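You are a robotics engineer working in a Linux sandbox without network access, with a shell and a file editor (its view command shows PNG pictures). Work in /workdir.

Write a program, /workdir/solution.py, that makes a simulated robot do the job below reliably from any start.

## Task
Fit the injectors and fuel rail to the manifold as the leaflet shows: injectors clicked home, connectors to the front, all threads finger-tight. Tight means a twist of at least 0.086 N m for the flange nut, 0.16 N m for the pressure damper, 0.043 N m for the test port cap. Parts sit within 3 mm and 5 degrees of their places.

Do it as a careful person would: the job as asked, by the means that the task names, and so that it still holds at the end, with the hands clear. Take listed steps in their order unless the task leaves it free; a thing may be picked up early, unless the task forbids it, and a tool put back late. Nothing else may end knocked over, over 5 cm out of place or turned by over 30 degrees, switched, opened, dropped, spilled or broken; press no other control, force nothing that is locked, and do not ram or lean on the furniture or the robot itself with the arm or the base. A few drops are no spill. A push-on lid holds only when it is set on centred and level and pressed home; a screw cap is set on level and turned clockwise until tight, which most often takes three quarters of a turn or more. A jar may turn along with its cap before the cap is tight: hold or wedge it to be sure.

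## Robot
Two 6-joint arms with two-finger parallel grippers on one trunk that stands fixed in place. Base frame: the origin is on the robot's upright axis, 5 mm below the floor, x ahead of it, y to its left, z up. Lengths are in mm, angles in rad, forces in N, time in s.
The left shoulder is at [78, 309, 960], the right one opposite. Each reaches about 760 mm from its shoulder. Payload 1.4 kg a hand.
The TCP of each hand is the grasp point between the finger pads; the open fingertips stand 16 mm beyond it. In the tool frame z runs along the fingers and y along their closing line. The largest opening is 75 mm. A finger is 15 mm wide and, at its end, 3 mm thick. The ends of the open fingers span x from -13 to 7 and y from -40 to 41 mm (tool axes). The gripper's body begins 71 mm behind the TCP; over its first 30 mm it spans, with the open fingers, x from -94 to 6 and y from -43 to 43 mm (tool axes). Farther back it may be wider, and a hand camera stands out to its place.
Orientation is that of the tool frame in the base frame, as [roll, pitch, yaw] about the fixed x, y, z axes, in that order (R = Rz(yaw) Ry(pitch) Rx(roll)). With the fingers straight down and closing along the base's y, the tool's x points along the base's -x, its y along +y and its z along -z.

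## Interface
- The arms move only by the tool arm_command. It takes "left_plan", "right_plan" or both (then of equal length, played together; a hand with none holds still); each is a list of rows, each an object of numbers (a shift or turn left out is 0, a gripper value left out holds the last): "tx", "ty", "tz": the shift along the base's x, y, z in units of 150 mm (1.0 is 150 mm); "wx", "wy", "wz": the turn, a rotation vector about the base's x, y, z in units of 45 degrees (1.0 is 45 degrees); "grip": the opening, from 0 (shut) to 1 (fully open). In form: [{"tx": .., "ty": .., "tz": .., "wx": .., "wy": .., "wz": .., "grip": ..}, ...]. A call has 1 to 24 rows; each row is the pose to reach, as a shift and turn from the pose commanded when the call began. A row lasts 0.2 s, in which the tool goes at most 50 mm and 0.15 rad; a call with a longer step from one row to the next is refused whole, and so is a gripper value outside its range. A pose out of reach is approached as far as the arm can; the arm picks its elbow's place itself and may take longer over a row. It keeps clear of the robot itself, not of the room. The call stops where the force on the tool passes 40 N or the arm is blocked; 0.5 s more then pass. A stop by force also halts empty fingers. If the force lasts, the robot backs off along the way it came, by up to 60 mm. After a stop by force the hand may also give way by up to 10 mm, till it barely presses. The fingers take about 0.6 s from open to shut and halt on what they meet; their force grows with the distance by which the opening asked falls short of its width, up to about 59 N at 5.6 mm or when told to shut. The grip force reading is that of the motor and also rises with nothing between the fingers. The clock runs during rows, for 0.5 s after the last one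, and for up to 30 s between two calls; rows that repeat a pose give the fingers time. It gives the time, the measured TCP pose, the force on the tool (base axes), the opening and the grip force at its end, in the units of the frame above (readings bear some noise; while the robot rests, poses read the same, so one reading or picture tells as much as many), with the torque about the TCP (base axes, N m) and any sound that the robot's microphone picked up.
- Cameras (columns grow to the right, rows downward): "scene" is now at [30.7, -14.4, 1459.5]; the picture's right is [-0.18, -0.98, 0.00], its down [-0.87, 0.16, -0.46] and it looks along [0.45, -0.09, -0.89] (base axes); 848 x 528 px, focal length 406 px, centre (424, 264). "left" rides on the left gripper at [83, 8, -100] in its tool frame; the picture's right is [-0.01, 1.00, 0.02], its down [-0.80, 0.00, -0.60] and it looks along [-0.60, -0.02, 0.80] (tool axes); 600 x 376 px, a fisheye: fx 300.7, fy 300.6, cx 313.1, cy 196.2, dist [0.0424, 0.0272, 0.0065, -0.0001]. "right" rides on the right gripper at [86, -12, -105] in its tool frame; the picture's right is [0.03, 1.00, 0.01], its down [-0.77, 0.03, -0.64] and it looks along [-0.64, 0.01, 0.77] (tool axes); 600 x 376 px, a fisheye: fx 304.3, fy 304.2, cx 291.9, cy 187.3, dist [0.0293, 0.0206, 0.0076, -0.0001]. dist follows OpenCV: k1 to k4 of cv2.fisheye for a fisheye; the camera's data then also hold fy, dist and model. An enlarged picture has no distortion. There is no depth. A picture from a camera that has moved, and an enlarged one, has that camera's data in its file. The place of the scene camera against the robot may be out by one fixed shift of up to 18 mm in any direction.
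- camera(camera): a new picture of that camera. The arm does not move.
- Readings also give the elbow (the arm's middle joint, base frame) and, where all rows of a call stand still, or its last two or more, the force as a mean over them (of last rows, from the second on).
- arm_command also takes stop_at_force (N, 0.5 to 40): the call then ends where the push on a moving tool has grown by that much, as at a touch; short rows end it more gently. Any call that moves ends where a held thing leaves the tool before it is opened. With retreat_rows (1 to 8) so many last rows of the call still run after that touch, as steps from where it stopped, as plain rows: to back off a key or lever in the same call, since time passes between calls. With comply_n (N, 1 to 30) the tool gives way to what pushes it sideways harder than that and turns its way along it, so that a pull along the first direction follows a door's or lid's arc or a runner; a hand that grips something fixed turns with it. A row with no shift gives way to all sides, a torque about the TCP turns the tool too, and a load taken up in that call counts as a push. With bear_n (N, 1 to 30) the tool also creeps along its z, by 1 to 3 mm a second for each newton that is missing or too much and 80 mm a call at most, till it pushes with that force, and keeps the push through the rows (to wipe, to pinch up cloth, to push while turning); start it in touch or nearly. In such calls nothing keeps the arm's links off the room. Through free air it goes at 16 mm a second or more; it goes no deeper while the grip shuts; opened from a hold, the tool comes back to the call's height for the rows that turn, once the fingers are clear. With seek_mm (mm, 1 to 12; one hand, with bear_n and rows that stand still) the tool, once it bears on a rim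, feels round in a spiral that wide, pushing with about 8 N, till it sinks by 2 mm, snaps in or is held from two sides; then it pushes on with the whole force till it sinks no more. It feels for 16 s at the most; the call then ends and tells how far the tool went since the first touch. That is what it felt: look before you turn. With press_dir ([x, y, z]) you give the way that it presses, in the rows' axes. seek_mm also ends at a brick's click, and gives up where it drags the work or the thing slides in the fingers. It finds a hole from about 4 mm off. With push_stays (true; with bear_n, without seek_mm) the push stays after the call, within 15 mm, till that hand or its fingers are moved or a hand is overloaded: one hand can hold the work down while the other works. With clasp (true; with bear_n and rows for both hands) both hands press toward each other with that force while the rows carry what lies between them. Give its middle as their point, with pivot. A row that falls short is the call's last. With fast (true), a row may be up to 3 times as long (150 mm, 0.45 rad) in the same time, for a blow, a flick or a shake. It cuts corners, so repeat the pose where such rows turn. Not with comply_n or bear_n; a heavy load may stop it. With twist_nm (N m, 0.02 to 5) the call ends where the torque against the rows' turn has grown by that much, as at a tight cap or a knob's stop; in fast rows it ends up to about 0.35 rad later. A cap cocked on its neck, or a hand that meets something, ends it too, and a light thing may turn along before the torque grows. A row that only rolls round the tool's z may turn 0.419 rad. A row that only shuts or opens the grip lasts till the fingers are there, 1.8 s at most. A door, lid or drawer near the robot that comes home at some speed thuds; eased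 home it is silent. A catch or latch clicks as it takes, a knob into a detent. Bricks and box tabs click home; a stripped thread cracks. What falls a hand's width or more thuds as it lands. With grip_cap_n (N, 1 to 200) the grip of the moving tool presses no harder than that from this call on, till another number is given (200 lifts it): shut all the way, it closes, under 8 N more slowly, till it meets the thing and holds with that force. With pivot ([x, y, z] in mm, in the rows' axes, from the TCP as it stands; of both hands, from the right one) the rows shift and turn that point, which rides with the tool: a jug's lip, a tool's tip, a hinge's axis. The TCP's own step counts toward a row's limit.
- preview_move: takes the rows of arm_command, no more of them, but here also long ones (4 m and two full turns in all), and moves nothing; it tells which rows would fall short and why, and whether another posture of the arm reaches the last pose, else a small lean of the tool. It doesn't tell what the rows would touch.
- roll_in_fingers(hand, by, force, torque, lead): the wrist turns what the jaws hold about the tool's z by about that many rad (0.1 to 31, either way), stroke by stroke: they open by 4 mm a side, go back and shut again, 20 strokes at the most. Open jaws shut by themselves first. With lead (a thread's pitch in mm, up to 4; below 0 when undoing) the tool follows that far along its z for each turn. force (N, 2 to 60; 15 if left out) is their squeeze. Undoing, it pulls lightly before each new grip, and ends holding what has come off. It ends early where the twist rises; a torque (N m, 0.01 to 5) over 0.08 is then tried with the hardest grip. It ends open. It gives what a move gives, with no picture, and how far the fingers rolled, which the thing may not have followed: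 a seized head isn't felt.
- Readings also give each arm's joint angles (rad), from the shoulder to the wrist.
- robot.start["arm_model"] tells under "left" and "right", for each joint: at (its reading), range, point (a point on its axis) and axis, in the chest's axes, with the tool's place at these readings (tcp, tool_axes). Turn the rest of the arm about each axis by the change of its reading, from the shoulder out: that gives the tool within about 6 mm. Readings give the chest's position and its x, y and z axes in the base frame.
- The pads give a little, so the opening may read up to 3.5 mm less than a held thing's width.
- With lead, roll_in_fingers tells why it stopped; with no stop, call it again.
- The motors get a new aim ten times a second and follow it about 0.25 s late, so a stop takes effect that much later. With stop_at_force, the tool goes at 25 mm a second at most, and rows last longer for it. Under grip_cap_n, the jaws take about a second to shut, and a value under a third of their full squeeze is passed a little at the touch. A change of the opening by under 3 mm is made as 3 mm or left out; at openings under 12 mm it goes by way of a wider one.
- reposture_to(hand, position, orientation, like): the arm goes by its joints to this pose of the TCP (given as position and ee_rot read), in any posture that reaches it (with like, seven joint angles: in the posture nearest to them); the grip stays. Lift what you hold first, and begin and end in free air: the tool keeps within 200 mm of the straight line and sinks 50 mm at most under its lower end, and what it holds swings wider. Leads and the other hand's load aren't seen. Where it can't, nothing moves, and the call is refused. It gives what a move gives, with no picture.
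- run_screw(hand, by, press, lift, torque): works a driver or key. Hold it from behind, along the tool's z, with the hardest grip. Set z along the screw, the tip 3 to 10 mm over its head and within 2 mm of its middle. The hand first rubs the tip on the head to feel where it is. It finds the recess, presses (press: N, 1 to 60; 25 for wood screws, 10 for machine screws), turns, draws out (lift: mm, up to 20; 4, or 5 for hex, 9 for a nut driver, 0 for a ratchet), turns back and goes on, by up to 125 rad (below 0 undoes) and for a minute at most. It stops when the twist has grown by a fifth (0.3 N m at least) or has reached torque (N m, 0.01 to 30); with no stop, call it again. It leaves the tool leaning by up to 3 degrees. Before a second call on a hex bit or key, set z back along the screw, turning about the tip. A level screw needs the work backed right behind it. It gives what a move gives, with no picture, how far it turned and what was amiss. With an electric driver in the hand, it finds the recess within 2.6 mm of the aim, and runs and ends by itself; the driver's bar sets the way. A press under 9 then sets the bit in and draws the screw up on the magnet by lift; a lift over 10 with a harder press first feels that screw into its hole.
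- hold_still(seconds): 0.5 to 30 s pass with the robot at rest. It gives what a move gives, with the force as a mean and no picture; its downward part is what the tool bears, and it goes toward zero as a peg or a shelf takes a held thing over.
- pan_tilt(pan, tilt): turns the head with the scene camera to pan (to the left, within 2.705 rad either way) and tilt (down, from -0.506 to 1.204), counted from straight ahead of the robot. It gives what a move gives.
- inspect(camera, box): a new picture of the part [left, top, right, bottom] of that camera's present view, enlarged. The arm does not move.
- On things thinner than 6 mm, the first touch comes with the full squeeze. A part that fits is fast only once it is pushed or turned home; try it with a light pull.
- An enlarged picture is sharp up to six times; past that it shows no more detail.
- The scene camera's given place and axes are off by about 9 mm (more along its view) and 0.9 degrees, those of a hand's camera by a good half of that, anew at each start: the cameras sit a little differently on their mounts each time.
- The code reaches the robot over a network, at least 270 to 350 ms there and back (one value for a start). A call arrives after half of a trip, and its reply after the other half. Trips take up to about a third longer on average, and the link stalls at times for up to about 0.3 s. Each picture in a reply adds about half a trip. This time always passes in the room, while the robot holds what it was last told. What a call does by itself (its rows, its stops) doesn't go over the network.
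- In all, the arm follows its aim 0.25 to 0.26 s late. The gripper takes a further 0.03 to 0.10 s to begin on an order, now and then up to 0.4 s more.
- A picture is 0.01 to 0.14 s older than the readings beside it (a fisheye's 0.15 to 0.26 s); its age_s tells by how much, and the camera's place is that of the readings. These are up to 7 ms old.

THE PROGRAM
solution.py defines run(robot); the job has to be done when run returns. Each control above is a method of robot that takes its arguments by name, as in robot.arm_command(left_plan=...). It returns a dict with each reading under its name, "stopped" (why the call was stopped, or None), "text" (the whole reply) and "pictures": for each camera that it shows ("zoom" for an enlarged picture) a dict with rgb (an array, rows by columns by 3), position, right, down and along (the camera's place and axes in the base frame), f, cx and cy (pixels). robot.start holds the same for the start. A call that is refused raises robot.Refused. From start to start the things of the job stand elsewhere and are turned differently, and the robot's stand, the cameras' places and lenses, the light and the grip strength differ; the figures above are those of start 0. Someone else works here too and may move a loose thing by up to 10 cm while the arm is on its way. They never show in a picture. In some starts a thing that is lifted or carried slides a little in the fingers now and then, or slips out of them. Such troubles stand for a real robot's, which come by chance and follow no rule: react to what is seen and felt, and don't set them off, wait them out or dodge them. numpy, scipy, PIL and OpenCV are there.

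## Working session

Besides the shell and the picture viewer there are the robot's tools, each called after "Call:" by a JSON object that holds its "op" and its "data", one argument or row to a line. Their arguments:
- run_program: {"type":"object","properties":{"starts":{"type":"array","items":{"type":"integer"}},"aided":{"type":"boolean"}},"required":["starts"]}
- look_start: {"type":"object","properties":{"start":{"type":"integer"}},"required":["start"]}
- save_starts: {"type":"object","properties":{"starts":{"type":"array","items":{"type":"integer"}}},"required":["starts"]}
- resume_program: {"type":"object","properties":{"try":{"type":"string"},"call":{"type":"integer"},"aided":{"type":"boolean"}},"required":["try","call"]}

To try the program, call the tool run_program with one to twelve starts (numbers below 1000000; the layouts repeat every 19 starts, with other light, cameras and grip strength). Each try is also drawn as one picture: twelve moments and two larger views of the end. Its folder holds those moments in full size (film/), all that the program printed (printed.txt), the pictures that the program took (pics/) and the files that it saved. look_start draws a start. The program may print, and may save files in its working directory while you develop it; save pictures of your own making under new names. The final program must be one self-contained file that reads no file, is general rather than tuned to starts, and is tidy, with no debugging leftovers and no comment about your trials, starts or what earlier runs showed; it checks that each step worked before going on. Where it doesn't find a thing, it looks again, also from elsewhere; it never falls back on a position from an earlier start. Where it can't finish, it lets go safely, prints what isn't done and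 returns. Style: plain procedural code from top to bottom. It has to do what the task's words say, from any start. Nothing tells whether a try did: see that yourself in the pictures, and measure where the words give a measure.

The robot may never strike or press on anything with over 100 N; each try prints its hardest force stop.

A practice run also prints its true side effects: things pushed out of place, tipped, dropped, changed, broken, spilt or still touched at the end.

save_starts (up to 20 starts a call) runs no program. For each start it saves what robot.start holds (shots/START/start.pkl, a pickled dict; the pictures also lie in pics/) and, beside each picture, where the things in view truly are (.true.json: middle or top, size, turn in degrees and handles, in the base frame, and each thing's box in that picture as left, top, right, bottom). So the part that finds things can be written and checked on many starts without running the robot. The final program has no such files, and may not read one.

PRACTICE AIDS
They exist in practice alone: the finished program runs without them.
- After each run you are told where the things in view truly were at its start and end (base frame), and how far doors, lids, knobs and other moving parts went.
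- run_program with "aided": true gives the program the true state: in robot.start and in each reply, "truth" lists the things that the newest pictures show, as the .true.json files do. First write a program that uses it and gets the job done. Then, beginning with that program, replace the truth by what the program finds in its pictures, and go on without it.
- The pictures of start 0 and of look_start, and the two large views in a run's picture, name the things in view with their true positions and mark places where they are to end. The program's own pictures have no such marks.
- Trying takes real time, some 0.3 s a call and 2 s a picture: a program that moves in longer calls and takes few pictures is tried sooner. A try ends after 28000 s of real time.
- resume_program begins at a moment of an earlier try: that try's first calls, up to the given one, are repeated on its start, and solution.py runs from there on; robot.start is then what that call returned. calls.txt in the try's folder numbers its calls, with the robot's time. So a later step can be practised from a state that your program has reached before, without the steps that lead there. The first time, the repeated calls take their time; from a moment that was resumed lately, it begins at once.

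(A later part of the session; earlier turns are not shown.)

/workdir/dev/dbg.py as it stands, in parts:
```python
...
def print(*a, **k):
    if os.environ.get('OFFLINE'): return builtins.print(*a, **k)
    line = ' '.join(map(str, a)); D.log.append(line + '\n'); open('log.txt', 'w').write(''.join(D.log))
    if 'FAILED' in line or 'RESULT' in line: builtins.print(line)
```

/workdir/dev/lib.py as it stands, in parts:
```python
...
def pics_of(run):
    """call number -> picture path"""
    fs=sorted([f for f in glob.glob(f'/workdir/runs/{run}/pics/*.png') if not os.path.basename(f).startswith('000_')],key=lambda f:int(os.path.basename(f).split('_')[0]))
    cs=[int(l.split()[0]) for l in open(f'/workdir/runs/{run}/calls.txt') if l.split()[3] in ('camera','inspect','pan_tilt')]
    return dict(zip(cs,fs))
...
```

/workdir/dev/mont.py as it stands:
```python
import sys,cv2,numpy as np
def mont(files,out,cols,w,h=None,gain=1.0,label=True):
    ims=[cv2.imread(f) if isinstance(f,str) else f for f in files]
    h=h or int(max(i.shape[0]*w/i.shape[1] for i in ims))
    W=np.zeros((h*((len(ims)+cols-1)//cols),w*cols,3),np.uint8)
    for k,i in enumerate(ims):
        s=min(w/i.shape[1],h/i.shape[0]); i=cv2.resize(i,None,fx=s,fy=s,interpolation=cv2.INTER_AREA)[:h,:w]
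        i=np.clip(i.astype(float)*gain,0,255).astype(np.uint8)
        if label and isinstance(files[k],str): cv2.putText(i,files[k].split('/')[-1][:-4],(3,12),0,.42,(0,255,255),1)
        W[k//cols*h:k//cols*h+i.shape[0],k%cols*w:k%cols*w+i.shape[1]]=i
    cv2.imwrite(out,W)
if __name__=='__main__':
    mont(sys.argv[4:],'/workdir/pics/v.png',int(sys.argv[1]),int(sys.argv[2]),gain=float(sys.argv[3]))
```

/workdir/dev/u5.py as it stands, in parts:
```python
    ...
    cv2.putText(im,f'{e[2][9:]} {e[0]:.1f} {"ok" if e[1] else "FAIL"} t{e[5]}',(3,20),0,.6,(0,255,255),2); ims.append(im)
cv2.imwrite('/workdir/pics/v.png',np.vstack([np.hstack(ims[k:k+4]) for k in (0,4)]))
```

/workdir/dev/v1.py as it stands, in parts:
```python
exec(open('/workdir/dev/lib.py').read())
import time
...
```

Call:
{"op": "run_program", "data": {
  "starts": [240,241,242,243,244,245,246,247,248,249,250,251]
}}

```text
start 240: the program ran to its end; ended at 1841 s after 929 calls; force stops 0; side effects: none; picture: runs/066_start240/film.png
truly, at the start (base frame, mm): injector seal middle [483.0, 380.0, 741.0], turned 178.0 degrees; injector seal middle [415.0, 367.0, 741.0], turned -6.0 degrees; injector seal middle [650.0, 465.0, 741.0], turned 132.0 degrees; injector seal middle [402.0, -267.0, 741.0], turned -73.0 degrees; fuel rail middle [429.0, 67.0, 763.0], turned -88.0 degrees; rail spacer middle [449.0, -183.0, 747.0], turned -21.0 degrees; rail spacer middle [557.0, -279.0, 747.0], turned 9.0 degrees; orange injector middle [453.0, 315.0, 777.0], turned -158.0 degrees; orange injector middle [500.0, 317.0, 777.0], turned -170.0 degrees; orange injector middle [544.0, 318.0, 777.0], turned -152.0 degrees; orange injector middle [592.0, 321.0, 777.0], turned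 -166.0 degrees; flange nut middle [503.0, 482.0, 740.0], turned -72.0 degrees; flange nut middle [510.0, -300.0, 740.0], turned 160.0 degrees; pressure damper middle [650.0, -54.0, 754.0], turned -97.0 degrees
truly, at the end (base frame, mm): injector seal middle [510.0, 196.0, 789.0], turned -101.0 degrees; injector seal middle [514.0, 108.0, 789.0], turned -42.0 degrees; injector seal middle [517.0, 21.0, 789.0], turned 70.0 degrees; injector seal middle [521.0, -67.0, 789.0], turned -105.0 degrees; fuel rail middle [534.0, 80.0, 858.0], turned -88.0 degrees; rail spacer middle [551.0, 154.0, 851.0], turned 10.0 degrees; rail spacer middle [557.0, -22.0, 851.0], turned 39.0 degrees; orange injector middle [509.0, 20.0, 812.0], turned -88.0 degrees; orange injector middle [502.0, 196.0, 812.0], turned -86.0 degrees; orange injector middle [512.0, -68.0, 812.0], turned -87.0 degrees; orange injector middle [505.0, 108.0, 812.0], turned -87.0 degrees; flange nut middle [550.0, 154.0, 875.0], turned -42.0 degrees; flange nut middle [557.0, -22.0, 875.0], turned -52.0 degrees; pressure damper middle [693.0, -146.0, 754.0], turned 178.0 degrees; test port cap middle [681.0, 62.0, 743.0], turned -23.0 degrees
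Trouble: the seal is no longer where it was
Trouble: the fingers did not get a proper hold of the cap
Trouble: the cap is not where it was left
Trouble: the damper is not where it was left
Trouble: there is no grip for the cap
Trouble: there is no grip for the cap
Trouble: there is no grip for the cap
Trouble: there is no grip for the cap
Trouble: there is no grip for the cap
Trouble: there is no grip for the cap
Giving up: a step went wrong too often
Not fitted: cap, damper

start 241: the program ran to its end; ended at 1932 s after 985 calls; force stops 0; side effects: none; picture: runs/066_start241/film.png
truly, at the start (base frame, mm): injector seal middle [544.0, 277.0, 754.0], turned -76.0 degrees; injector seal middle [335.0, 572.0, 754.0], turned 20.0 degrees; injector seal middle [513.0, -194.0, 754.0], turned -178.0 degrees; injector seal middle [498.0, 393.0, 754.0], turned -166.0 degrees; fuel rail middle [342.0, 86.0, 777.0], turned -87.0 degrees; rail spacer middle [497.0, -306.0, 761.0], turned -17.0 degrees; rail spacer middle [673.0, -174.0, 761.0], turned 76.0 degrees; orange injector middle [368.0, 344.0, 790.0], turned 28.0 degrees; orange injector middle [412.0, 337.0, 790.0], turned -169.0 degrees; orange injector middle [455.0, 338.0, 790.0], turned -151.0 degrees; orange injector middle [503.0, 341.0, 790.0], turned -165.0 degrees; flange nut middle [482.0, 447.0, 753.0], turned -52.0 degrees; flange nut middle [603.0, -59.0, 753.0], turned 68.0 degrees; pressure damper middle [410.0, -172.0, 767.0], turned -159.0 degrees; test port cap middle [345.0, -112.0, 756.0], turned -155.0 degrees
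truly, at the end (base frame, mm): injector seal middle [431.0, 40.0, 802.0], turned -66.0 degrees; injector seal middle [423.0, 216.0, 802.0], turned 149.0 degrees; fuel rail middle [448.0, 101.0, 872.0], turned -87.0 degrees; rail spacer middle [472.0, -2.0, 865.0], turned 13.0 degrees; rail spacer middle [463.0, 174.0, 865.0], turned 116.0 degrees; orange injector middle [414.0, 216.0, 825.0], turned -88.0 degrees; orange injector middle [419.0, 128.0, 825.0], turned -85.0 degrees; orange injector middle [423.0, 40.0, 825.0], turned -87.0 degrees; orange injector middle [427.0, -48.0, 825.0], turned -86.0 degrees; flange nut middle [463.0, 174.0, 888.0], turned -10.0 degrees; flange nut middle [471.0, -2.0, 888.0], turned 131.0 degrees; pressure damper middle [435.0, -52.0, 905.0], turned -89.0 degrees; test port cap middle [423.0, 214.0, 894.0], turned 35.0 degrees
Trouble: the rail is not between the fingers
All parts are fitted.

start 242: the program ran to its end; ended at 1819 s after 943 calls; force stops 0; side effects: none; picture: runs/066_start242/film.png
truly, at the start (base frame, mm): injector seal middle [320.0, -305.0, 739.0], turned 44.0 degrees; injector seal middle [455.0, -442.0, 739.0], turned -2.0 degrees; injector seal middle [373.0, 361.0, 739.0], turned 126.0 degrees; injector seal middle [491.0, 215.0, 739.0], turned -168.0 degrees; fuel rail middle [386.0, -108.0, 762.0], turned -89.0 degrees; rail spacer middle [600.0, -359.0, 746.0], turned 16.0 degrees; rail spacer middle [417.0, -504.0, 746.0], turned 65.0 degrees; orange injector middle [386.0, 113.0, 745.0], turned -67.0 degrees; orange injector middle [462.0, 141.0, 775.0], turned -171.0 degrees; orange injector middle [505.0, 141.0, 775.0], turned -153.0 degrees; orange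 injector middle [553.0, 143.0, 775.0], turned -167.0 degrees; flange nut middle [438.0, -342.0, 739.0], turned -38.0 degrees; flange nut middle [463.0, 370.0, 739.0], turned 4.0 degrees; pressure damper middle [549.0, -325.0, 752.0], turned 167.0 degrees; test port cap middle [376.0, 195.0, 742.0], turned 71.0 degrees
truly, at the end (base frame, mm): injector seal middle [474.0, -156.0, 788.0], turned 174.0 degrees; injector seal middle [475.0, -244.0, 787.0], turned 18.0 degrees; injector seal middle [469.0, 20.0, 787.0], turned 136.0 degrees; injector seal middle [472.0, -68.0, 787.0], turned 163.0 degrees; fuel rail middle [491.0, -96.0, 857.0], turned -89.0 degrees; rail spacer middle [512.0, -199.0, 850.0], turned 105.0 degrees; orange injector middle [467.0, -244.0, 811.0], turned -90.0 degrees; orange injector middle [463.0, -68.0, 811.0], turned -90.0 degrees; orange injector middle [461.0, 20.0, 811.0], turned -91.0 degrees; orange injector middle [465.0, -156.0, 811.0], turned -89.0 degrees; flange nut middle [512.0, -199.0, 874.0], turned 47.0 degrees; flange nut middle [508.0, -23.0, 874.0], turned 61.0 degrees; pressure damper middle [475.0, -248.0, 890.0], turned -79.0 degrees; test port cap middle [469.0, 18.0, 880.0], turned 51.0 degrees
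All parts are fitted.

start 243: the program ran to its end; ended at 3083 s after 1145 calls; force stops 0; side effects: none; picture: runs/066_start243/film.png
truly, at the start (base frame, mm): injector seal middle [357.0, 390.0, 744.0], turned -3.0 degrees; injector seal middle [446.0, -245.0, 744.0], turned -148.0 degrees; injector seal middle [591.0, 235.0, 744.0], turned -1.0 degrees; fuel rail middle [295.0, 6.0, 767.0], turned -92.0 degrees; rail spacer middle [293.0, -226.0, 751.0], turned 136.0 degrees; orange injector middle [336.0, 252.0, 780.0], turned -162.0 degrees; orange injector middle [384.0, 251.0, 780.0], turned -174.0 degrees; orange injector middle [427.0, 249.0, 780.0], turned -156.0 degrees; orange injector middle [473.0, 310.0, 757.0], turned 1.0 degrees; flange nut middle [340.0, -334.0, 744.0], turned -50.0 degrees; pressure damper middle [309.0, -436.0, 757.0], turned 144.0 degrees; test port cap middle [412.0, -231.0, 747.0], turned 9.0 degrees
truly, at the end (base frame, mm): injector seal middle [386.0, 130.0, 793.0], turned -55.0 degrees; injector seal middle [377.0, -135.0, 793.0], turned -87.0 degrees; injector seal middle [383.0, 42.0, 793.0], turned 148.0 degrees; injector seal middle [380.0, -46.0, 793.0], turned -99.0 degrees; fuel rail middle [295.0, 6.0, 767.0], turned -92.0 degrees; rail spacer middle [293.0, -226.0, 751.0], turned 136.0 degrees; orange injector middle [372.0, -46.0, 816.0], turned -91.0 degrees; orange injector middle [377.0, 130.0, 816.0], turned -93.0 degrees; orange injector middle [374.0, 42.0, 816.0], turned -92.0 degrees; orange injector middle [473.0, 310.0, 757.0], turned 1.0 degrees; flange nut middle [340.0, -334.0, 744.0], turned -50.0 degrees; pressure damper middle [309.0, -436.0, 757.0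], turned 144.0 degrees; test port cap middle [412.0, -231.0, 747.0], turned 9.0 degrees
Trouble: no injector is to be found
Trouble: no injector is to be found
Trouble: no injector is to be found
Trouble: no injector is to be found
Trouble: no injector is to be found
Trouble: no injector is to be found
Giving up: a step went wrong too often
Not fitted: injector, spacer, spacer, rail, nut, nut, cap, damper

start 244: the program ran to its end; ended at 2054 s after 1062 calls; force stops 0; side effects: none; picture: runs/066_start244/film.png
truly, at the start (base frame, mm): injector seal middle [415.0, 316.0, 753.0], turned -52.0 degrees; injector seal middle [656.0, 145.0, 753.0], turned 106.0 degrees; injector seal middle [628.0, 310.0, 753.0], turned 20.0 degrees; injector seal middle [389.0, -374.0, 753.0], turned 1.0 degrees; fuel rail middle [399.0, 13.0, 776.0], turned -90.0 degrees; rail spacer middle [613.0, -396.0, 760.0], turned -62.0 degrees; rail spacer middle [329.0, 9.0, 760.0], turned 176.0 degrees; orange injector middle [431.0, 261.0, 789.0], turned -160.0 degrees; orange injector middle [479.0, 261.0, 789.0], turned -172.0 degrees; orange injector middle [523.0, 261.0, 789.0], turned -154.0 degrees; orange injector middle [570.0, 262.0, 789.0], turned -168.0 degrees; flange nut middle [326.0, -323.0, 752.0], turned 59.0 degrees; flange nut middle [615.0, 180.0, 752.0], turned -11.0 degrees; pressure damper middle [429.0, -289.0, 766.0], turned 28.0 degrees; test port cap middle [542.0, -258.0, 755.0], turned -27.0 degrees
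truly, at the end (base frame, mm): injector seal middle [485.0, 140.0, 801.0], turned -92.0 degrees; injector seal middle [486.0, -36.0, 801.0], turned 85.0 degrees; injector seal middle [485.0, 52.0, 801.0], turned -117.0 degrees; fuel rail middle [505.0, 23.0, 871.0], turned -90.0 degrees; rail spacer middle [523.0, -80.0, 864.0], turned -33.0 degrees; rail spacer middle [523.0, 97.0, 864.0], turned -154.0 degrees; orange injector middle [476.0, 140.0, 824.0], turned -90.0 degrees; orange injector middle [477.0, -36.0, 824.0], turned -90.0 degrees; orange injector middle [477.0, 52.0, 824.0], turned -88.0 degrees; orange injector middle [478.0, -124.0, 824.0], turned -88.0 degrees; flange nut middle [524.0, -80.0, 887.0], turned -123.0 degrees; flange nut middle [523.0, 96.0, 887.0], turned 80.0 degrees; pressure damper middle [486.0, -128.0, 904.0], turned 99.0 degrees; test port cap middle [485.0, 138.0, 893.0], turned 93.0 degrees
Trouble: the seal does not sit right
All parts are fitted.

start 245: the program ran to its end; ended at 2201 s after 1071 calls; force stops 0; side effects: none; picture: runs/066_start245/film.png
truly, at the start (base frame, mm): injector seal middle [703.0, -161.0, 750.0], turned 53.0 degrees; injector seal middle [120.0, -607.0, 750.0], turned -75.0 degrees; injector seal middle [272.0, -758.0, 750.0], turned -60.0 degrees; injector seal middle [431.0, -21.0, 750.0], turned 32.0 degrees; fuel rail middle [310.0, -279.0, 772.0], turned -129.0 degrees; rail spacer middle [280.0, -694.0, 756.0], turned 45.0 degrees; rail spacer middle [397.0, -525.0, 756.0], turned 51.0 degrees; orange injector middle [492.0, -108.0, 786.0], turned 161.0 degrees; orange injector middle [529.0, -138.0, 786.0], turned 149.0 degrees; orange injector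 middle [563.0, -166.0, 786.0], turned 167.0 degrees; orange injector middle [600.0, -195.0, 786.0], turned 153.0 degrees; flange nut middle [582.0, -303.0, 749.0], turned 27.0 degrees; flange nut middle [129.0, -542.0, 749.0], turned 112.0 degrees; pressure damper middle [169.0, -459.0, 763.0], turned 125.0 degrees; test port cap middle [558.0, -30.0, 752.0], turned 70.0 degrees
truly, at the end (base frame, mm): injector seal middle [401.0, -304.0, 798.0], turned -35.0 degrees; injector seal middle [346.0, -372.0, 798.0], turned -66.0 degrees; injector seal middle [291.0, -440.0, 798.0], turned 151.0 degrees; injector seal middle [457.0, -235.0, 798.0], turned 140.0 degrees; fuel rail middle [398.0, -338.0, 867.0], turned -129.0 degrees; rail spacer middle [348.0, -431.0, 860.0], turned 85.0 degrees; orange injector middle [284.0, -435.0, 821.0], turned -129.0 degrees; orange injector middle [450.0, -230.0, 821.0], turned -129.0 degrees; orange injector middle [395.0, -299.0, 821.0], turned -129.0 degrees; orange injector middle [340.0, -367.0, 821.0], turned -128.0 degrees; flange nut middle [459.0, -293.0, 884.0], turned 38.0 degrees; flange nut middle [348.0, -430.0, 884.0], turned -144.0 degrees; pressure damper middle [288.0, -443.0, 901.0], turned -81.0 degrees; test port cap middle [455.0, -237.0, 890.0], turned 110.0 degrees
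Trouble: the arm was stopped on its way
Trouble: the injector is not between the fingers
Trouble: the hand was stopped short of the injector
Trouble: the fingers did not get a proper hold of the injector
Trouble: the rail is not between the fingers
All parts are fitted.

start 246: the program ran to its end; ended at 3702 s after 1555 calls; force stops 0; side effects: none; picture: runs/066_start246/film.png
truly, at the start (base frame, mm): injector seal middle [390.0, -327.0, 736.0], turned 155.0 degrees; injector seal middle [389.0, 183.0, 736.0], turned -23.0 degrees; injector seal middle [716.0, -499.0, 736.0], turned 113.0 degrees; injector seal middle [498.0, 179.0, 736.0], turned 81.0 degrees; fuel rail middle [441.0, -137.0, 759.0], turned -89.0 degrees; rail spacer middle [379.0, -185.0, 743.0], turned -95.0 degrees; rail spacer middle [430.0, -444.0, 743.0], turned -68.0 degrees; orange injector middle [426.0, 104.0, 742.0], turned -179.0 degrees; orange injector middle [518.0, 112.0, 772.0], turned -171.0 degrees; orange injector middle [562.0, 112.0, 772.0], turned -153.0 degrees; orange injector middle [610.0, 114.0, 772.0], turned -167.0 degrees; flange nut middle [484.0, 243.0, 736.0], turned 23.0 degrees; flange nut middle [697.0, 261.0, 736.0], turned -33.0 degrees; pressure damper middle [681.0, -170.0, 749.0], turned -99.0 degrees; test port cap middle [478.0, -400.0, 738.0], turned -95.0 degrees
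truly, at the end (base frame, mm): injector seal middle [529.0, -184.0, 784.0], turned -135.0 degrees; injector seal middle [525.0, -9.0, 784.0], turned -113.0 degrees; injector seal middle [530.0, -273.0, 784.0], turned 143.0 degrees; injector seal middle [527.0, -97.0, 784.0], turned 61.0 degrees; fuel rail middle [547.0, -125.0, 854.0], turned -89.0 degrees; rail spacer middle [564.0, -53.0, 847.0], turned -136.0 degrees; orange injector middle [522.0, -273.0, 807.0], turned -90.0 degrees; orange injector middle [519.0, -97.0, 807.0], turned -89.0 degrees; orange injector middle [517.0, -9.0, 807.0], turned -89.0 degrees; orange injector middle [520.0, -185.0, 807.0], turned -89.0 degrees; flange nut middle [564.0, -52.0, 870.0], turned 64.0 degrees; flange nut middle [567.0, -228.0, 870.0], turned -81.0 degrees; pressure damper middle [530.0, -277.0, 887.0], turned -61.0 degrees; test port cap middle [526.0, -11.0, 876.0], turned -15.0 degrees
Trouble: the seal does not sit right
Trouble: the seal does not sit right
All parts are fitted.

start 247: the program ran to its end; ended at 2006 s after 1095 calls; force stops 0; side effects: none; picture: runs/066_start247/film.png
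truly, at the start (base frame, mm): injector seal middle [549.0, -347.0, 751.0], turned -7.0 degrees; injector seal middle [390.0, -427.0, 751.0], turned 133.0 degrees; injector seal middle [348.0, 160.0, 751.0], turned -17.0 degrees; injector seal middle [418.0, 372.0, 751.0], turned -152.0 degrees; fuel rail middle [432.0, -40.0, 774.0], turned -86.0 degrees; rail spacer middle [597.0, -385.0, 758.0], turned 137.0 degrees; orange injector middle [449.0, 209.0, 787.0], turned -156.0 degrees; orange injector middle [497.0, 212.0, 787.0], turned -168.0 degrees; orange injector middle [540.0, 214.0, 787.0], turned -150.0 degrees; orange injector middle [588.0, 218.0, 787.0], turned -164.0 degrees; flange nut middle [486.0, 303.0, 751.0], turned -73.0 degrees; flange nut middle [560.0, -289.0, 751.0], turned 144.0 degrees; pressure damper middle [678.0, -424.0, 764.0], turned -84.0 degrees; test port cap middle [569.0, 342.0, 753.0], turned 171.0 degrees
truly, at the end (base frame, mm): injector seal middle [522.0, -84.0, 799.0], turned -7.0 degrees; injector seal middle [527.0, -172.0, 799.0], turned 122.0 degrees; injector seal middle [516.0, 4.0, 799.0], turned -46.0 degrees; injector seal middle [510.0, 91.0, 799.0], turned -142.0 degrees; fuel rail middle [537.0, -24.0, 869.0], turned -86.0 degrees; rail spacer middle [551.0, 50.0, 862.0], turned -84.0 degrees; rail spacer middle [562.0, -126.0, 862.0], turned 168.0 degrees; orange injector middle [507.0, 3.0, 822.0], turned -87.0 degrees; orange injector middle [513.0, -84.0, 822.0], turned -87.0 degrees; orange injector middle [502.0, 92.0, 822.0], turned -89.0 degrees; orange injector middle [519.0, -172.0, 822.0], turned -86.0 degrees; flange nut middle [551.0, 50.0, 885.0], turned 9.0 degrees; flange nut middle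 [562.0, -125.0, 885.0], turned -120.0 degrees; pressure damper middle [527.0, -176.0, 902.0], turned 10.0 degrees; test port cap middle [510.0, 89.0, 891.0], turned -160.0 degrees
Trouble: the seal is no longer where it was
All parts are fitted.

start 248: the program ran to its end; ended at 1931 s after 984 calls; force stops 0; side effects: none; picture: runs/066_start248/film.png
truly, at the start (base frame, mm): injector seal middle [436.0, -148.0, 745.0], turned -172.0 degrees; injector seal middle [651.0, -125.0, 745.0], turned -173.0 degrees; injector seal middle [264.0, -486.0, 745.0], turned -64.0 degrees; injector seal middle [689.0, -3.0, 745.0], turned 76.0 degrees; fuel rail middle [386.0, -313.0, 767.0], turned -134.0 degrees; rail spacer middle [182.0, -569.0, 751.0], turned 85.0 degrees; rail spacer middle [340.0, -275.0, 751.0], turned -21.0 degrees; orange injector middle [582.0, -159.0, 781.0], turned 156.0 degrees; orange injector middle [617.0, -192.0, 781.0], turned 144.0 degrees; orange injector middle [647.0, -222.0, 781.0], turned 162.0 degrees; orange injector middle [682.0, -255.0, 781.0], turned 148.0 degrees; flange nut middle [509.0, -121.0, 744.0], turned -77.0 degrees; pressure damper middle [331.0, -582.0, 757.0], turned -37.0 degrees; test port cap middle [449.0, -540.0, 747.0], turned -110.0 degrees
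truly, at the end (base frame, mm): injector seal middle [414.0, -408.0, 793.0], turned -62.0 degrees; injector seal middle [475.0, -345.0, 793.0], turned 167.0 degrees; injector seal middle [352.0, -471.0, 793.0], turned -124.0 degrees; injector seal middle [536.0, -282.0, 793.0], turned 47.0 degrees; fuel rail middle [469.0, -379.0, 862.0], turned -134.0 degrees; rail spacer middle [409.0, -466.0, 855.0], turned 121.0 degrees; rail spacer middle [532.0, -341.0, 855.0], turned -121.0 degrees; orange injector middle [530.0, -276.0, 816.0], turned -133.0 degrees; orange injector middle [408.0, -403.0, 816.0], turned -135.0 degrees; orange injector middle [469.0, -340.0, 816.0], turned -132.0 degrees; orange injector middle [346.0, -466.0, 816.0], turned -132.0 degrees; flange nut middle [533.0, -340.0, 879.0], turned -31.0 degrees; flange nut middle [410.0, -466.0, 879.0], turned -142.0 degrees; pressure damper middle [349.0, -474.0, 896.0], turned 98.0 degrees; test port cap middle [534.0, -284.0, 885.0], turned 30.0 degrees
Trouble: the injector is not between the fingers
Trouble: the damper is no longer where it was
All parts are fitted.

start 249: the program ran to its end; ended at 1882 s after 1035 calls; force stops 0; side effects: none; picture: runs/066_start249/film.png
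truly, at the start (base frame, mm): injector seal middle [504.0, 194.0, 738.0], turned 0.0 degrees; injector seal middle [323.0, -443.0, 738.0], turned -85.0 degrees; injector seal middle [317.0, -249.0, 738.0], turned -5.0 degrees; injector seal middle [697.0, 116.0, 738.0], turned -57.0 degrees; fuel rail middle [398.0, -132.0, 760.0], turned -97.0 degrees; rail spacer middle [362.0, -502.0, 744.0], turned 119.0 degrees; rail spacer middle [493.0, -368.0, 744.0], turned 19.0 degrees; orange injector middle [406.0, 130.0, 741.0], turned -132.0 degrees; orange injector middle [507.0, 105.0, 774.0], turned -179.0 degrees; orange injector middle [550.0, 99.0, 774.0], turned -161.0 degrees; orange injector middle [598.0, 94.0, 774.0], turned -175.0 degrees; flange nut middle [543.0, 240.0, 737.0], turned 86.0 degrees; flange nut middle [495.0, -515.0, 737.0], turned 12.0 degrees; pressure damper middle [367.0, -366.0, 751.0], turned -75.0 degrees; test port cap middle [456.0, 207.0, 740.0], turned 55.0 degrees
truly, at the end (base frame, mm): injector seal middle [498.0, -16.0, 786.0], turned -20.0 degrees; injector seal middle [467.0, -279.0, 786.0], turned -165.0 degrees; injector seal middle [478.0, -191.0, 786.0], turned 26.0 degrees; injector seal middle [488.0, -104.0, 786.0], turned -87.0 degrees; fuel rail middle [504.0, -135.0, 855.0], turned -97.0 degrees; rail spacer middle [510.0, -239.0, 848.0], turned 158.0 degrees; orange injector middle [459.0, -277.0, 809.0], turned -98.0 degrees; orange injector middle [490.0, -15.0, 809.0], turned -97.0 degrees; orange injector middle [480.0, -103.0, 809.0], turned -97.0 degrees; orange injector middle [469.0, -190.0, 809.0], turned -96.0 degrees; flange nut middle [531.0, -64.0, 872.0], turned 118.0 degrees; flange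 nut middle [510.0, -239.0, 872.0], turned 128.0 degrees; pressure damper middle [467.0, -283.0, 889.0], turned 33.0 degrees; test port cap middle [498.0, -19.0, 878.0], turned 95.0 degrees
Trouble: the seal does not sit right
All parts are fitted.

start 250: the program ran to its end; ended at 2020 s after 1068 calls; force stops 0; side effects: none; picture: runs/066_start250/film.png
truly, at the start (base frame, mm): injector seal middle [484.0, -213.0, 740.0], turned 88.0 degrees; injector seal middle [602.0, 254.0, 740.0], turned -10.0 degrees; injector seal middle [421.0, 415.0, 740.0], turned -143.0 degrees; injector seal middle [454.0, -291.0, 740.0], turned -98.0 degrees; fuel rail middle [378.0, 51.0, 762.0], turned -86.0 degrees; rail spacer middle [638.0, -45.0, 746.0], turned -128.0 degrees; rail spacer middle [452.0, -189.0, 746.0], turned 179.0 degrees; orange injector middle [394.0, 300.0, 776.0], turned -156.0 degrees; orange injector middle [441.0, 304.0, 776.0], turned -168.0 degrees; orange injector middle [485.0, 306.0, 776.0], turned -150.0 degrees; orange injector middle [532.0, 310.0, 776.0], turned -164.0 degrees; flange nut middle [598.0, 325.0, 739.0], turned -94.0 degrees; flange nut middle [564.0, 417.0, 739.0], turned 171.0 degrees; pressure damper middle [350.0, -276.0, 753.0], turned 172.0 degrees; test port cap middle [332.0, -125.0, 742.0], turned 165.0 degrees
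truly, at the end (base frame, mm): injector seal middle [455.0, 183.0, 788.0], turned 177.0 degrees; fuel rail middle [482.0, 68.0, 857.0], turned -86.0 degrees; rail spacer middle [509.0, -34.0, 850.0], turned -128.0 degrees; rail spacer middle [496.0, 142.0, 850.0], turned -151.0 degrees; orange injector middle [459.0, 7.0, 811.0], turned -85.0 degrees; orange injector middle [447.0, 183.0, 811.0], turned -86.0 degrees; orange injector middle [453.0, 95.0, 811.0], turned -86.0 degrees; orange injector middle [465.0, -81.0, 811.0], turned -84.0 degrees; flange nut middle [508.0, -33.0, 874.0], turned -64.0 degrees; flange nut middle [496.0, 142.0, 874.0], turned 167.0 degrees; pressure damper middle [473.0, -84.0, 891.0], turned 164.0 degrees; test port cap middle [455.0, 181.0, 880.0], turned -85.0 degrees
Trouble: the seal does not sit right
Trouble: the seal does not come up
Trouble: the seal does not come up
Trouble: the seal had to be laid down
Trouble: the seal is no longer where it was
Trouble: the injector is not between the fingers
All parts are fitted.

start 251: the program ran to its end; ended at 1807 s after 972 calls; force stops 0; side effects: none; picture: runs/066_start251/film.png
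truly, at the start (base frame, mm): injector seal middle [435.0, -188.0, 749.0], turned -23.0 degrees; injector seal middle [370.0, -321.0, 749.0], turned 144.0 degrees; injector seal middle [607.0, 305.0, 749.0], turned -89.0 degrees; injector seal middle [453.0, -264.0, 749.0], turned 109.0 degrees; fuel rail middle [331.0, 50.0, 771.0], turned -91.0 degrees; rail spacer middle [620.0, -113.0, 755.0], turned -72.0 degrees; orange injector middle [367.0, 297.0, 785.0], turned -161.0 degrees; orange injector middle [415.0, 297.0, 785.0], turned -173.0 degrees; orange injector middle [458.0, 296.0, 785.0], turned -155.0 degrees; orange injector middle [506.0, 296.0, 785.0], turned -169.0 degrees; flange nut middle [568.0, 496.0, 748.0], turned 116.0 degrees; flange nut middle [360.0, 474.0, 748.0], turned -111.0 degrees; pressure damper middle [566.0, -135.0, 761.0], turned -78.0 degrees; test port cap middle [389.0, 456.0, 751.0], turned -155.0 degrees
truly, at the end (base frame, mm): injector seal middle [418.0, 88.0, 797.0], turned 16.0 degrees; injector seal middle [416.0, -88.0, 797.0], turned -136.0 degrees; injector seal middle [419.0, 176.0, 797.0], turned -69.0 degrees; injector seal middle [416.0, 0.0, 797.0], turned -31.0 degrees; fuel rail middle [436.0, 59.0, 866.0], turned -91.0 degrees; rail spacer middle [454.0, -45.0, 859.0], turned -30.0 degrees; orange injector middle [410.0, 176.0, 820.0], turned -90.0 degrees; orange injector middle [409.0, 88.0, 820.0], turned -90.0 degrees; orange injector middle [408.0, 0.0, 820.0], turned -91.0 degrees; orange injector middle [407.0, -88.0, 820.0], turned -91.0 degrees; flange nut middle [454.0, -44.0, 883.0], turned 114.0 degrees; flange nut middle [456.0, 132.0, 883.0], turned -75.0 degrees; pressure damper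 middle [415.0, -92.0, 900.0], turned 30.0 degrees; test port cap middle [418.0, 174.0, 889.0], turned -96.0 degrees
All parts are fitted.
```

```bash
cd /workdir; cat src/60_see.py; ls runs/066_start243/pics | wc -l
```

```text
# ---------------------------------------------------------------- looking

MIDDLE = np.array([40, 0, 40.0])  # of the manifold
LANDMARKS = np.array([(x, y, 55.0) for x in (0, 90) for y in BOSSES])
SPIN = {'seal': 0.01, 'spacer': 0.01, 'cap': 0.01, 'nut': 20, 'damper': 20, 'injector': 3, 'rail': 1}  # doubt of a turn about the axis


def placed(parts):
    return [moved(SHAPES[part.kind], part.T) for part in parts if part.T is not None]


def middle_of(part, T=None):
    return apply(part.T if T is None else T, (0, 0, SIZES[part.kind][1] / 2))


def grounded(kind, T):
    """The poses T of a part, each taken up or down till the part rests on the bench."""
    return raised(T, -(T[..., 2, :3] @ SHAPES[kind]['edges'][:, 0].T).min(-1, keepdims=True) - T[..., 2, 3:])


def on_bench(part):
    return part.T[2, 3] < grounded(part.kind, part.T)[2, 3] + 3 and (part.kind != 'injector' or lean_of(part.T) > 45)


def scenery(at=np.inf):
    """The solids of all that stands on the bench, but for a part that has its middle at the given point."""
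    others = [part for part in W.parts if part.T is not None and norm(middle_of(part) - at) > 6]
    return sum([shape['solids'] for shape in [MANIFOLD, moved(LEAFLET, W.leaflet)] + placed(others)], [])


def blockers(hand, without=None):
    """All that hides things from a hand's camera, but for the manifold and the part without."""
    solids = own_hand(hand) + sum([shape['solids'] for shape in placed(part for part in W.parts if part is not without)], [])
    if W.held[hand] and W.held[hand] is not without:
        solids += moved(SHAPES[W.held[hand].kind], tool(hand) @ W.held[hand].in_hand)['solids']
    return solids


def take_bearings(hand, pivot):
    """Learns from a picture of the manifold where the hand is."""
    pic, drift, kept = snap(hand), drift_of(hand), W.P.copy()
    for doubt in (0, 5):
        W.P[drift, drift] += (doubt * DRIFT) ** 2
        if learn(lambda x: eye(hand, x), MANIFOLD, pic, pivot, blockers(hand), 0.38):
            return True
    W.P = kept
    return False


def view_poses(hand, target, farthest, floor):
    """Random poses that a hand can take, clear of all things and of the height floor, with its camera toward target."""
    azimuth, lean, tilt, right, down, distance = W.random.uniform((-np.pi, -0.7, -0.5, -0.5, -0.4, 130), (np.pi, 0.7, 0.9, 0.5, 0.05, farthest), (2500, 6)).T
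    R = rz(azimuth) @ rx(lean) @ ry(-tilt) @ DOWN
    sight = apply(mount(hand), unit(np.c_[right, down, np.ones(len(R))]) * distance[:, None])
    T = frame(target - np.einsum('nij,nj->ni', R, sight), R)
    T = T[strain(hand, T) < 1.5]
    return T[room_for(hand, carried_points(hand, 75), T, np.r_[obstacles(), [(200, 0, 400, 700, 0, floor)]]) > 12]


def shares_seen(hand, T, P, solids, wide):
    """For each of the poses T, the share of the points that a hand's camera sees, out to so wide a view."""
    carried = apply(inv(T), P).reshape(-1, 3)
    x, y, z = apply(inv(mount(hand)), carried).T
    part = W.held[hand]
    own = join(finger_shape(opening(hand)), moved(SHAPES[part.kind], part.in_hand)) if part else finger_shape(75)
    seen = (abs(x) < wide * z) & (abs(y) < 0.58 * z) & ~hidden(carried, mount(hand)[:3, 3], own['solids'] + [PALM])
    seen[seen] = ~hidden(np.tile(P, (len(T), 1))[seen], np.repeat((T @ mount(hand))[:, :3, 3], len(P), 0)[seen], solids)
    return seen.reshape(len(T), len(P)).mean(1)


def face(P, hands=None):
    """Takes a hand to where its camera sees the points well, and the manifold too. Tells which hand, if any can."""
    options = []
    for hand in hands or [hand for hand in SIDE if W.held[hand]] or W.hands:
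        T = view_poses(hand, P.mean(0), 400, 80 if missing('injector') else 40)
        if len(T):
            sight = (T @ mount(hand))[:, :3, 3] - P.mean(0)
            share = shares_seen(hand, T, P[::1 + len(P) // 25], scenery(at=P.mean(0)), 0.7)
            worth = 3 * share + shares_seen(hand, T, LANDMARKS, [], 1.2) + unit(sight)[:, 2] - norm(sight, axis=1) / 300 - 0.3 * strain(hand, T)
            options += [(worth.max(), hand, T[worth.argmax()])] * int(share.max() > 0.15)
    if not options:
        return None
    _, hand, T = max(options, key=lambda option: option[0])
    travel(hand, T, None if W.held[hand] else 75)
    take_bearings(hand, P.mean(0))
    return hand


def calibrate(hand):
    """Learns how the camera sits from its own fingers, and the joints' errors from views of the manifold. Tells whether it could."""
    T = np.concatenate([view_poses(hand, MIDDLE + (0, y, 0), 560, 110) for y in (-120, 0, 120)])
    T = T[shares_seen(hand, T, LANDMARKS, [], 1) > 0.6]
    if len(T) < 10:
        return False
    distance = norm((T @ mount(hand))[:, :3, 3] - MIDDLE, axis=1)
    views = rough_joints(hand, T[distance < max(340, np.percentile(distance, 30))])
    for width in (20, 45, 75):
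        set_jaws(hand, width)
        learn(lambda x: mount(hand, x), finger_shape(opening(hand)), snap(hand, tool(hand)[:3, 3], 60 + width), np.zeros(3), [PALM])
    bent, straight = views[views[:, 2] >= min(0.85, np.median(views[:, 2]))], views[views[:, 2] < 0.62]
    chosen = [bent[norm(bent - np.median(bent, axis=0), axis=1).argmin()]]
    for _ in range(4):
        chosen.append(bent[np.min([norm(bent - q, axis=1) for q in chosen], axis=0).argmax()])
    if len(straight):
        chosen += [straight[straight[:, 0].argmin()], straight[straight[:, 0].argmax()]]
    good = 0
    for q in chosen:
        travel(hand, q)
        good += take_bearings(hand, MIDDLE)
    return good >= 3


def close_up(hand, part, T):
    return snap(hand) if part.kind == 'rail' else snap(hand, middle_of(part, T), 50 + SIZES[part.kind][1])


def locate(hand, part, mm, lean, spin=1.0, least=0.35):
    """Fits a part that rests somewhere, within so many mm and degrees of its last place. Tells whether it is there."""
    spread = loose(mm, 0) + loose(0, (lean, lean, spin * SPIN[part.kind]), part.T[:3, :3])
    pic = close_up(hand, part, part.T)
    T, solids = grounded(part.kind, part.T) if part.kind not in ('injector', 'rail') and on_bench(part) else part.T, blockers(hand, part) + MANIFOLD['solids']
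    fit = fit_kind(part.kind, T, pic, spread, middle_of(part), solids) if spin == 1 else search(SHAPES[part.kind], T, [pic], spread, middle_of(part), solids)
    DEBUG('locate', fit, part, pic)
    if fit.quality > least and fit.count > 25:
        part.T = fit.T
        return True
    return False


def held_pose(hand):
    return tool(hand) @ W.held[hand].in_hand


def locate_in_hand(hand):
    """Fits the part that a hand holds, which may have slid from where it was gripped. Tells whether it was made out."""
    part, T = W.held[hand], tool(hand)
    shape, pic, solids = SHAPES[part.kind], close_up(hand, part, held_pose(hand)), blockers(hand, part) + MANIFOLD['solids']
    if part.kind == 'seal':  # it squashes in the grip
        across = part.gripped[1, :3]
        shape = moved(shape, frame(R=np.eye(3) - np.outer(across, across) * (1 - min(1, (opening(hand) + 0.3) / 21.9))))
    sight = np.r_[unit(PAD - mount(hand)[:3, 3]), 0, 0, 0]
    depth = np.eye(6) + {'seal': -0.85, 'nut': 1, 'cap': 0.3}.get(part.kind, 0) * np.outer(sight, sight)  # how far its size tells its distance

    def within(mm, degrees):
        spread = np.kron(np.eye(2), T[:3, :3]) @ depth @ loose((mm, 0.4, mm), (0.7, degrees, 0.7))
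        spin = np.r_[0, 0, 0, held_pose(hand)[:3, 2]] * min(SPIN[part.kind], 2.5 * mm) * DEG
        return search(shape, T @ part.gripped, [pic], np.linalg.cholesky(spread @ spread.T + np.outer(spin, spin)), apply(T, PAD), solids)

    fits = near, slid = within(1, 2), within(4, 10)
    fit = slid if slid.quality > near.quality + 0.06 else near
    if fit is slid and fit.quality > 0.3:
        part.gripped = inv(T) @ fit.T
    turn = plug_turn(fit.T, pic, solids) if part.kind == 'injector' else 0
    if abs(turn) > 4 * DEG:
        part.gripped = inv(T) @ fit.T @ frame(R=rz(turn))
        fit = within(1, 2)
    DEBUG('held', fit, part, pic, shape, fits)
    if fit.quality > 0.3 and fit.count > 25:
        part.in_hand = inv(T) @ fit.T
        return True
    return False


1244
```

View /workdir/runs/066_start243/film.png

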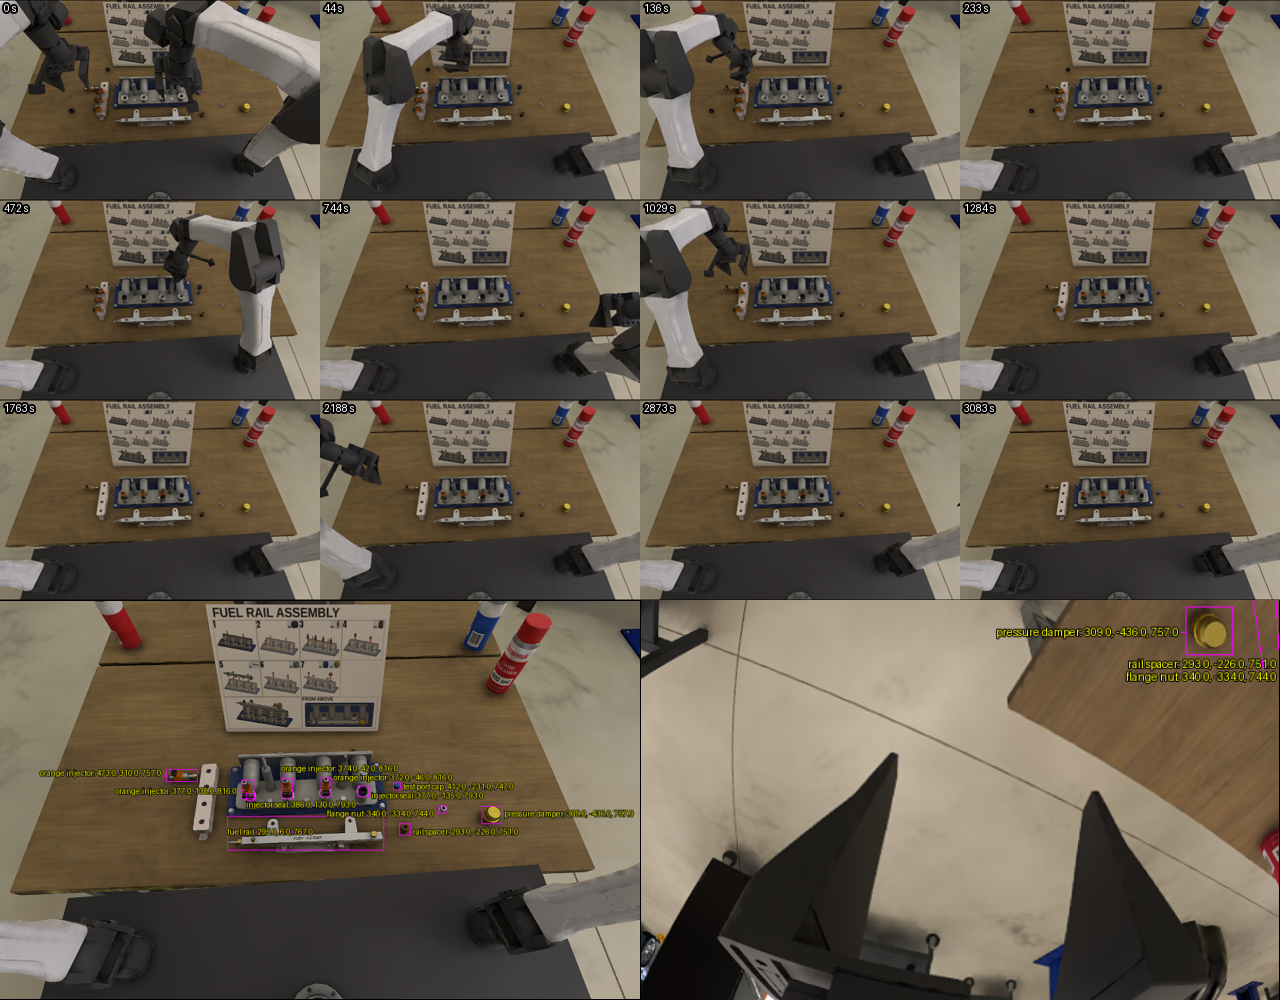

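View /workdir/runs/066_start240/film.png

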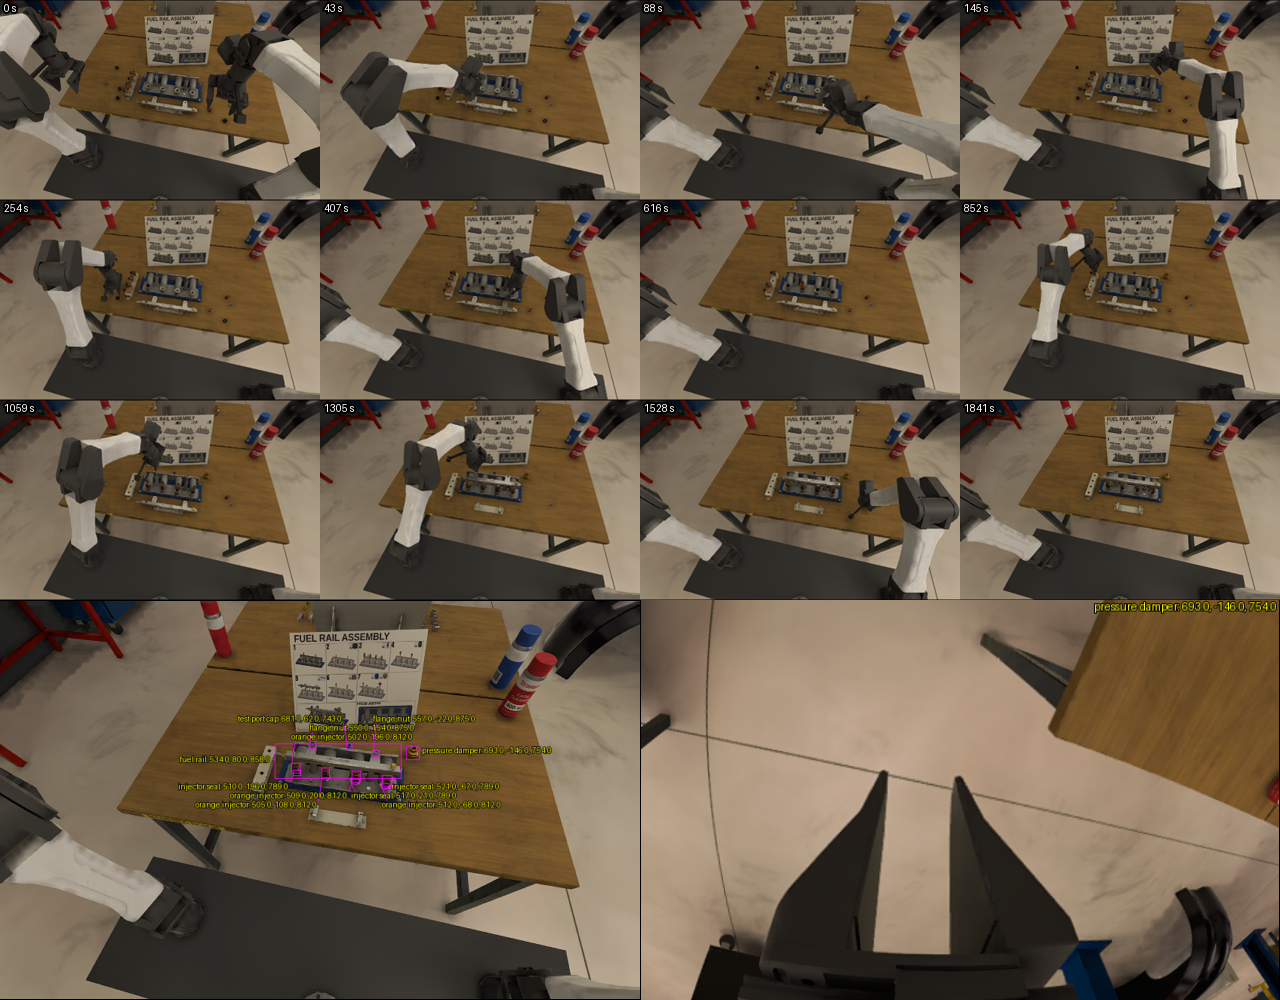

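```bash
cd /workdir && cat > dev/zs.py <<'EOF'
# zs.py RUN from to [all] : sheet of the enlarged pictures between two calls
exec(open('/workdir/dev/lib.py').read())
ps=pics_of(sys.argv[1]); a,b=map(int,sys.argv[2:4]); ims=[]
w=int(os.environ.get('WID',160))
for k in ps:
    if a<=k<=b and ('zoom' in ps[k] or len(sys.argv)>4):
        im=cv2.imread(ps[k]); im=cv2.resize(im,(w,w),interpolation=cv2.INTER_AREA); cv2.putText(im,str(k),(3,15),0,.5,(0,255,255),2); ims.append(im)
print(len(ims)); mont(ims,os.environ.get('OUT','/workdir/pics/v.png'),1440//w,w,gain=1.4)
EOF
python dev/zs.py 066_start240 230 420; OUT=pics/v2.png python dev/zs.py 066_start250 75 300
```

```text
41
41
```

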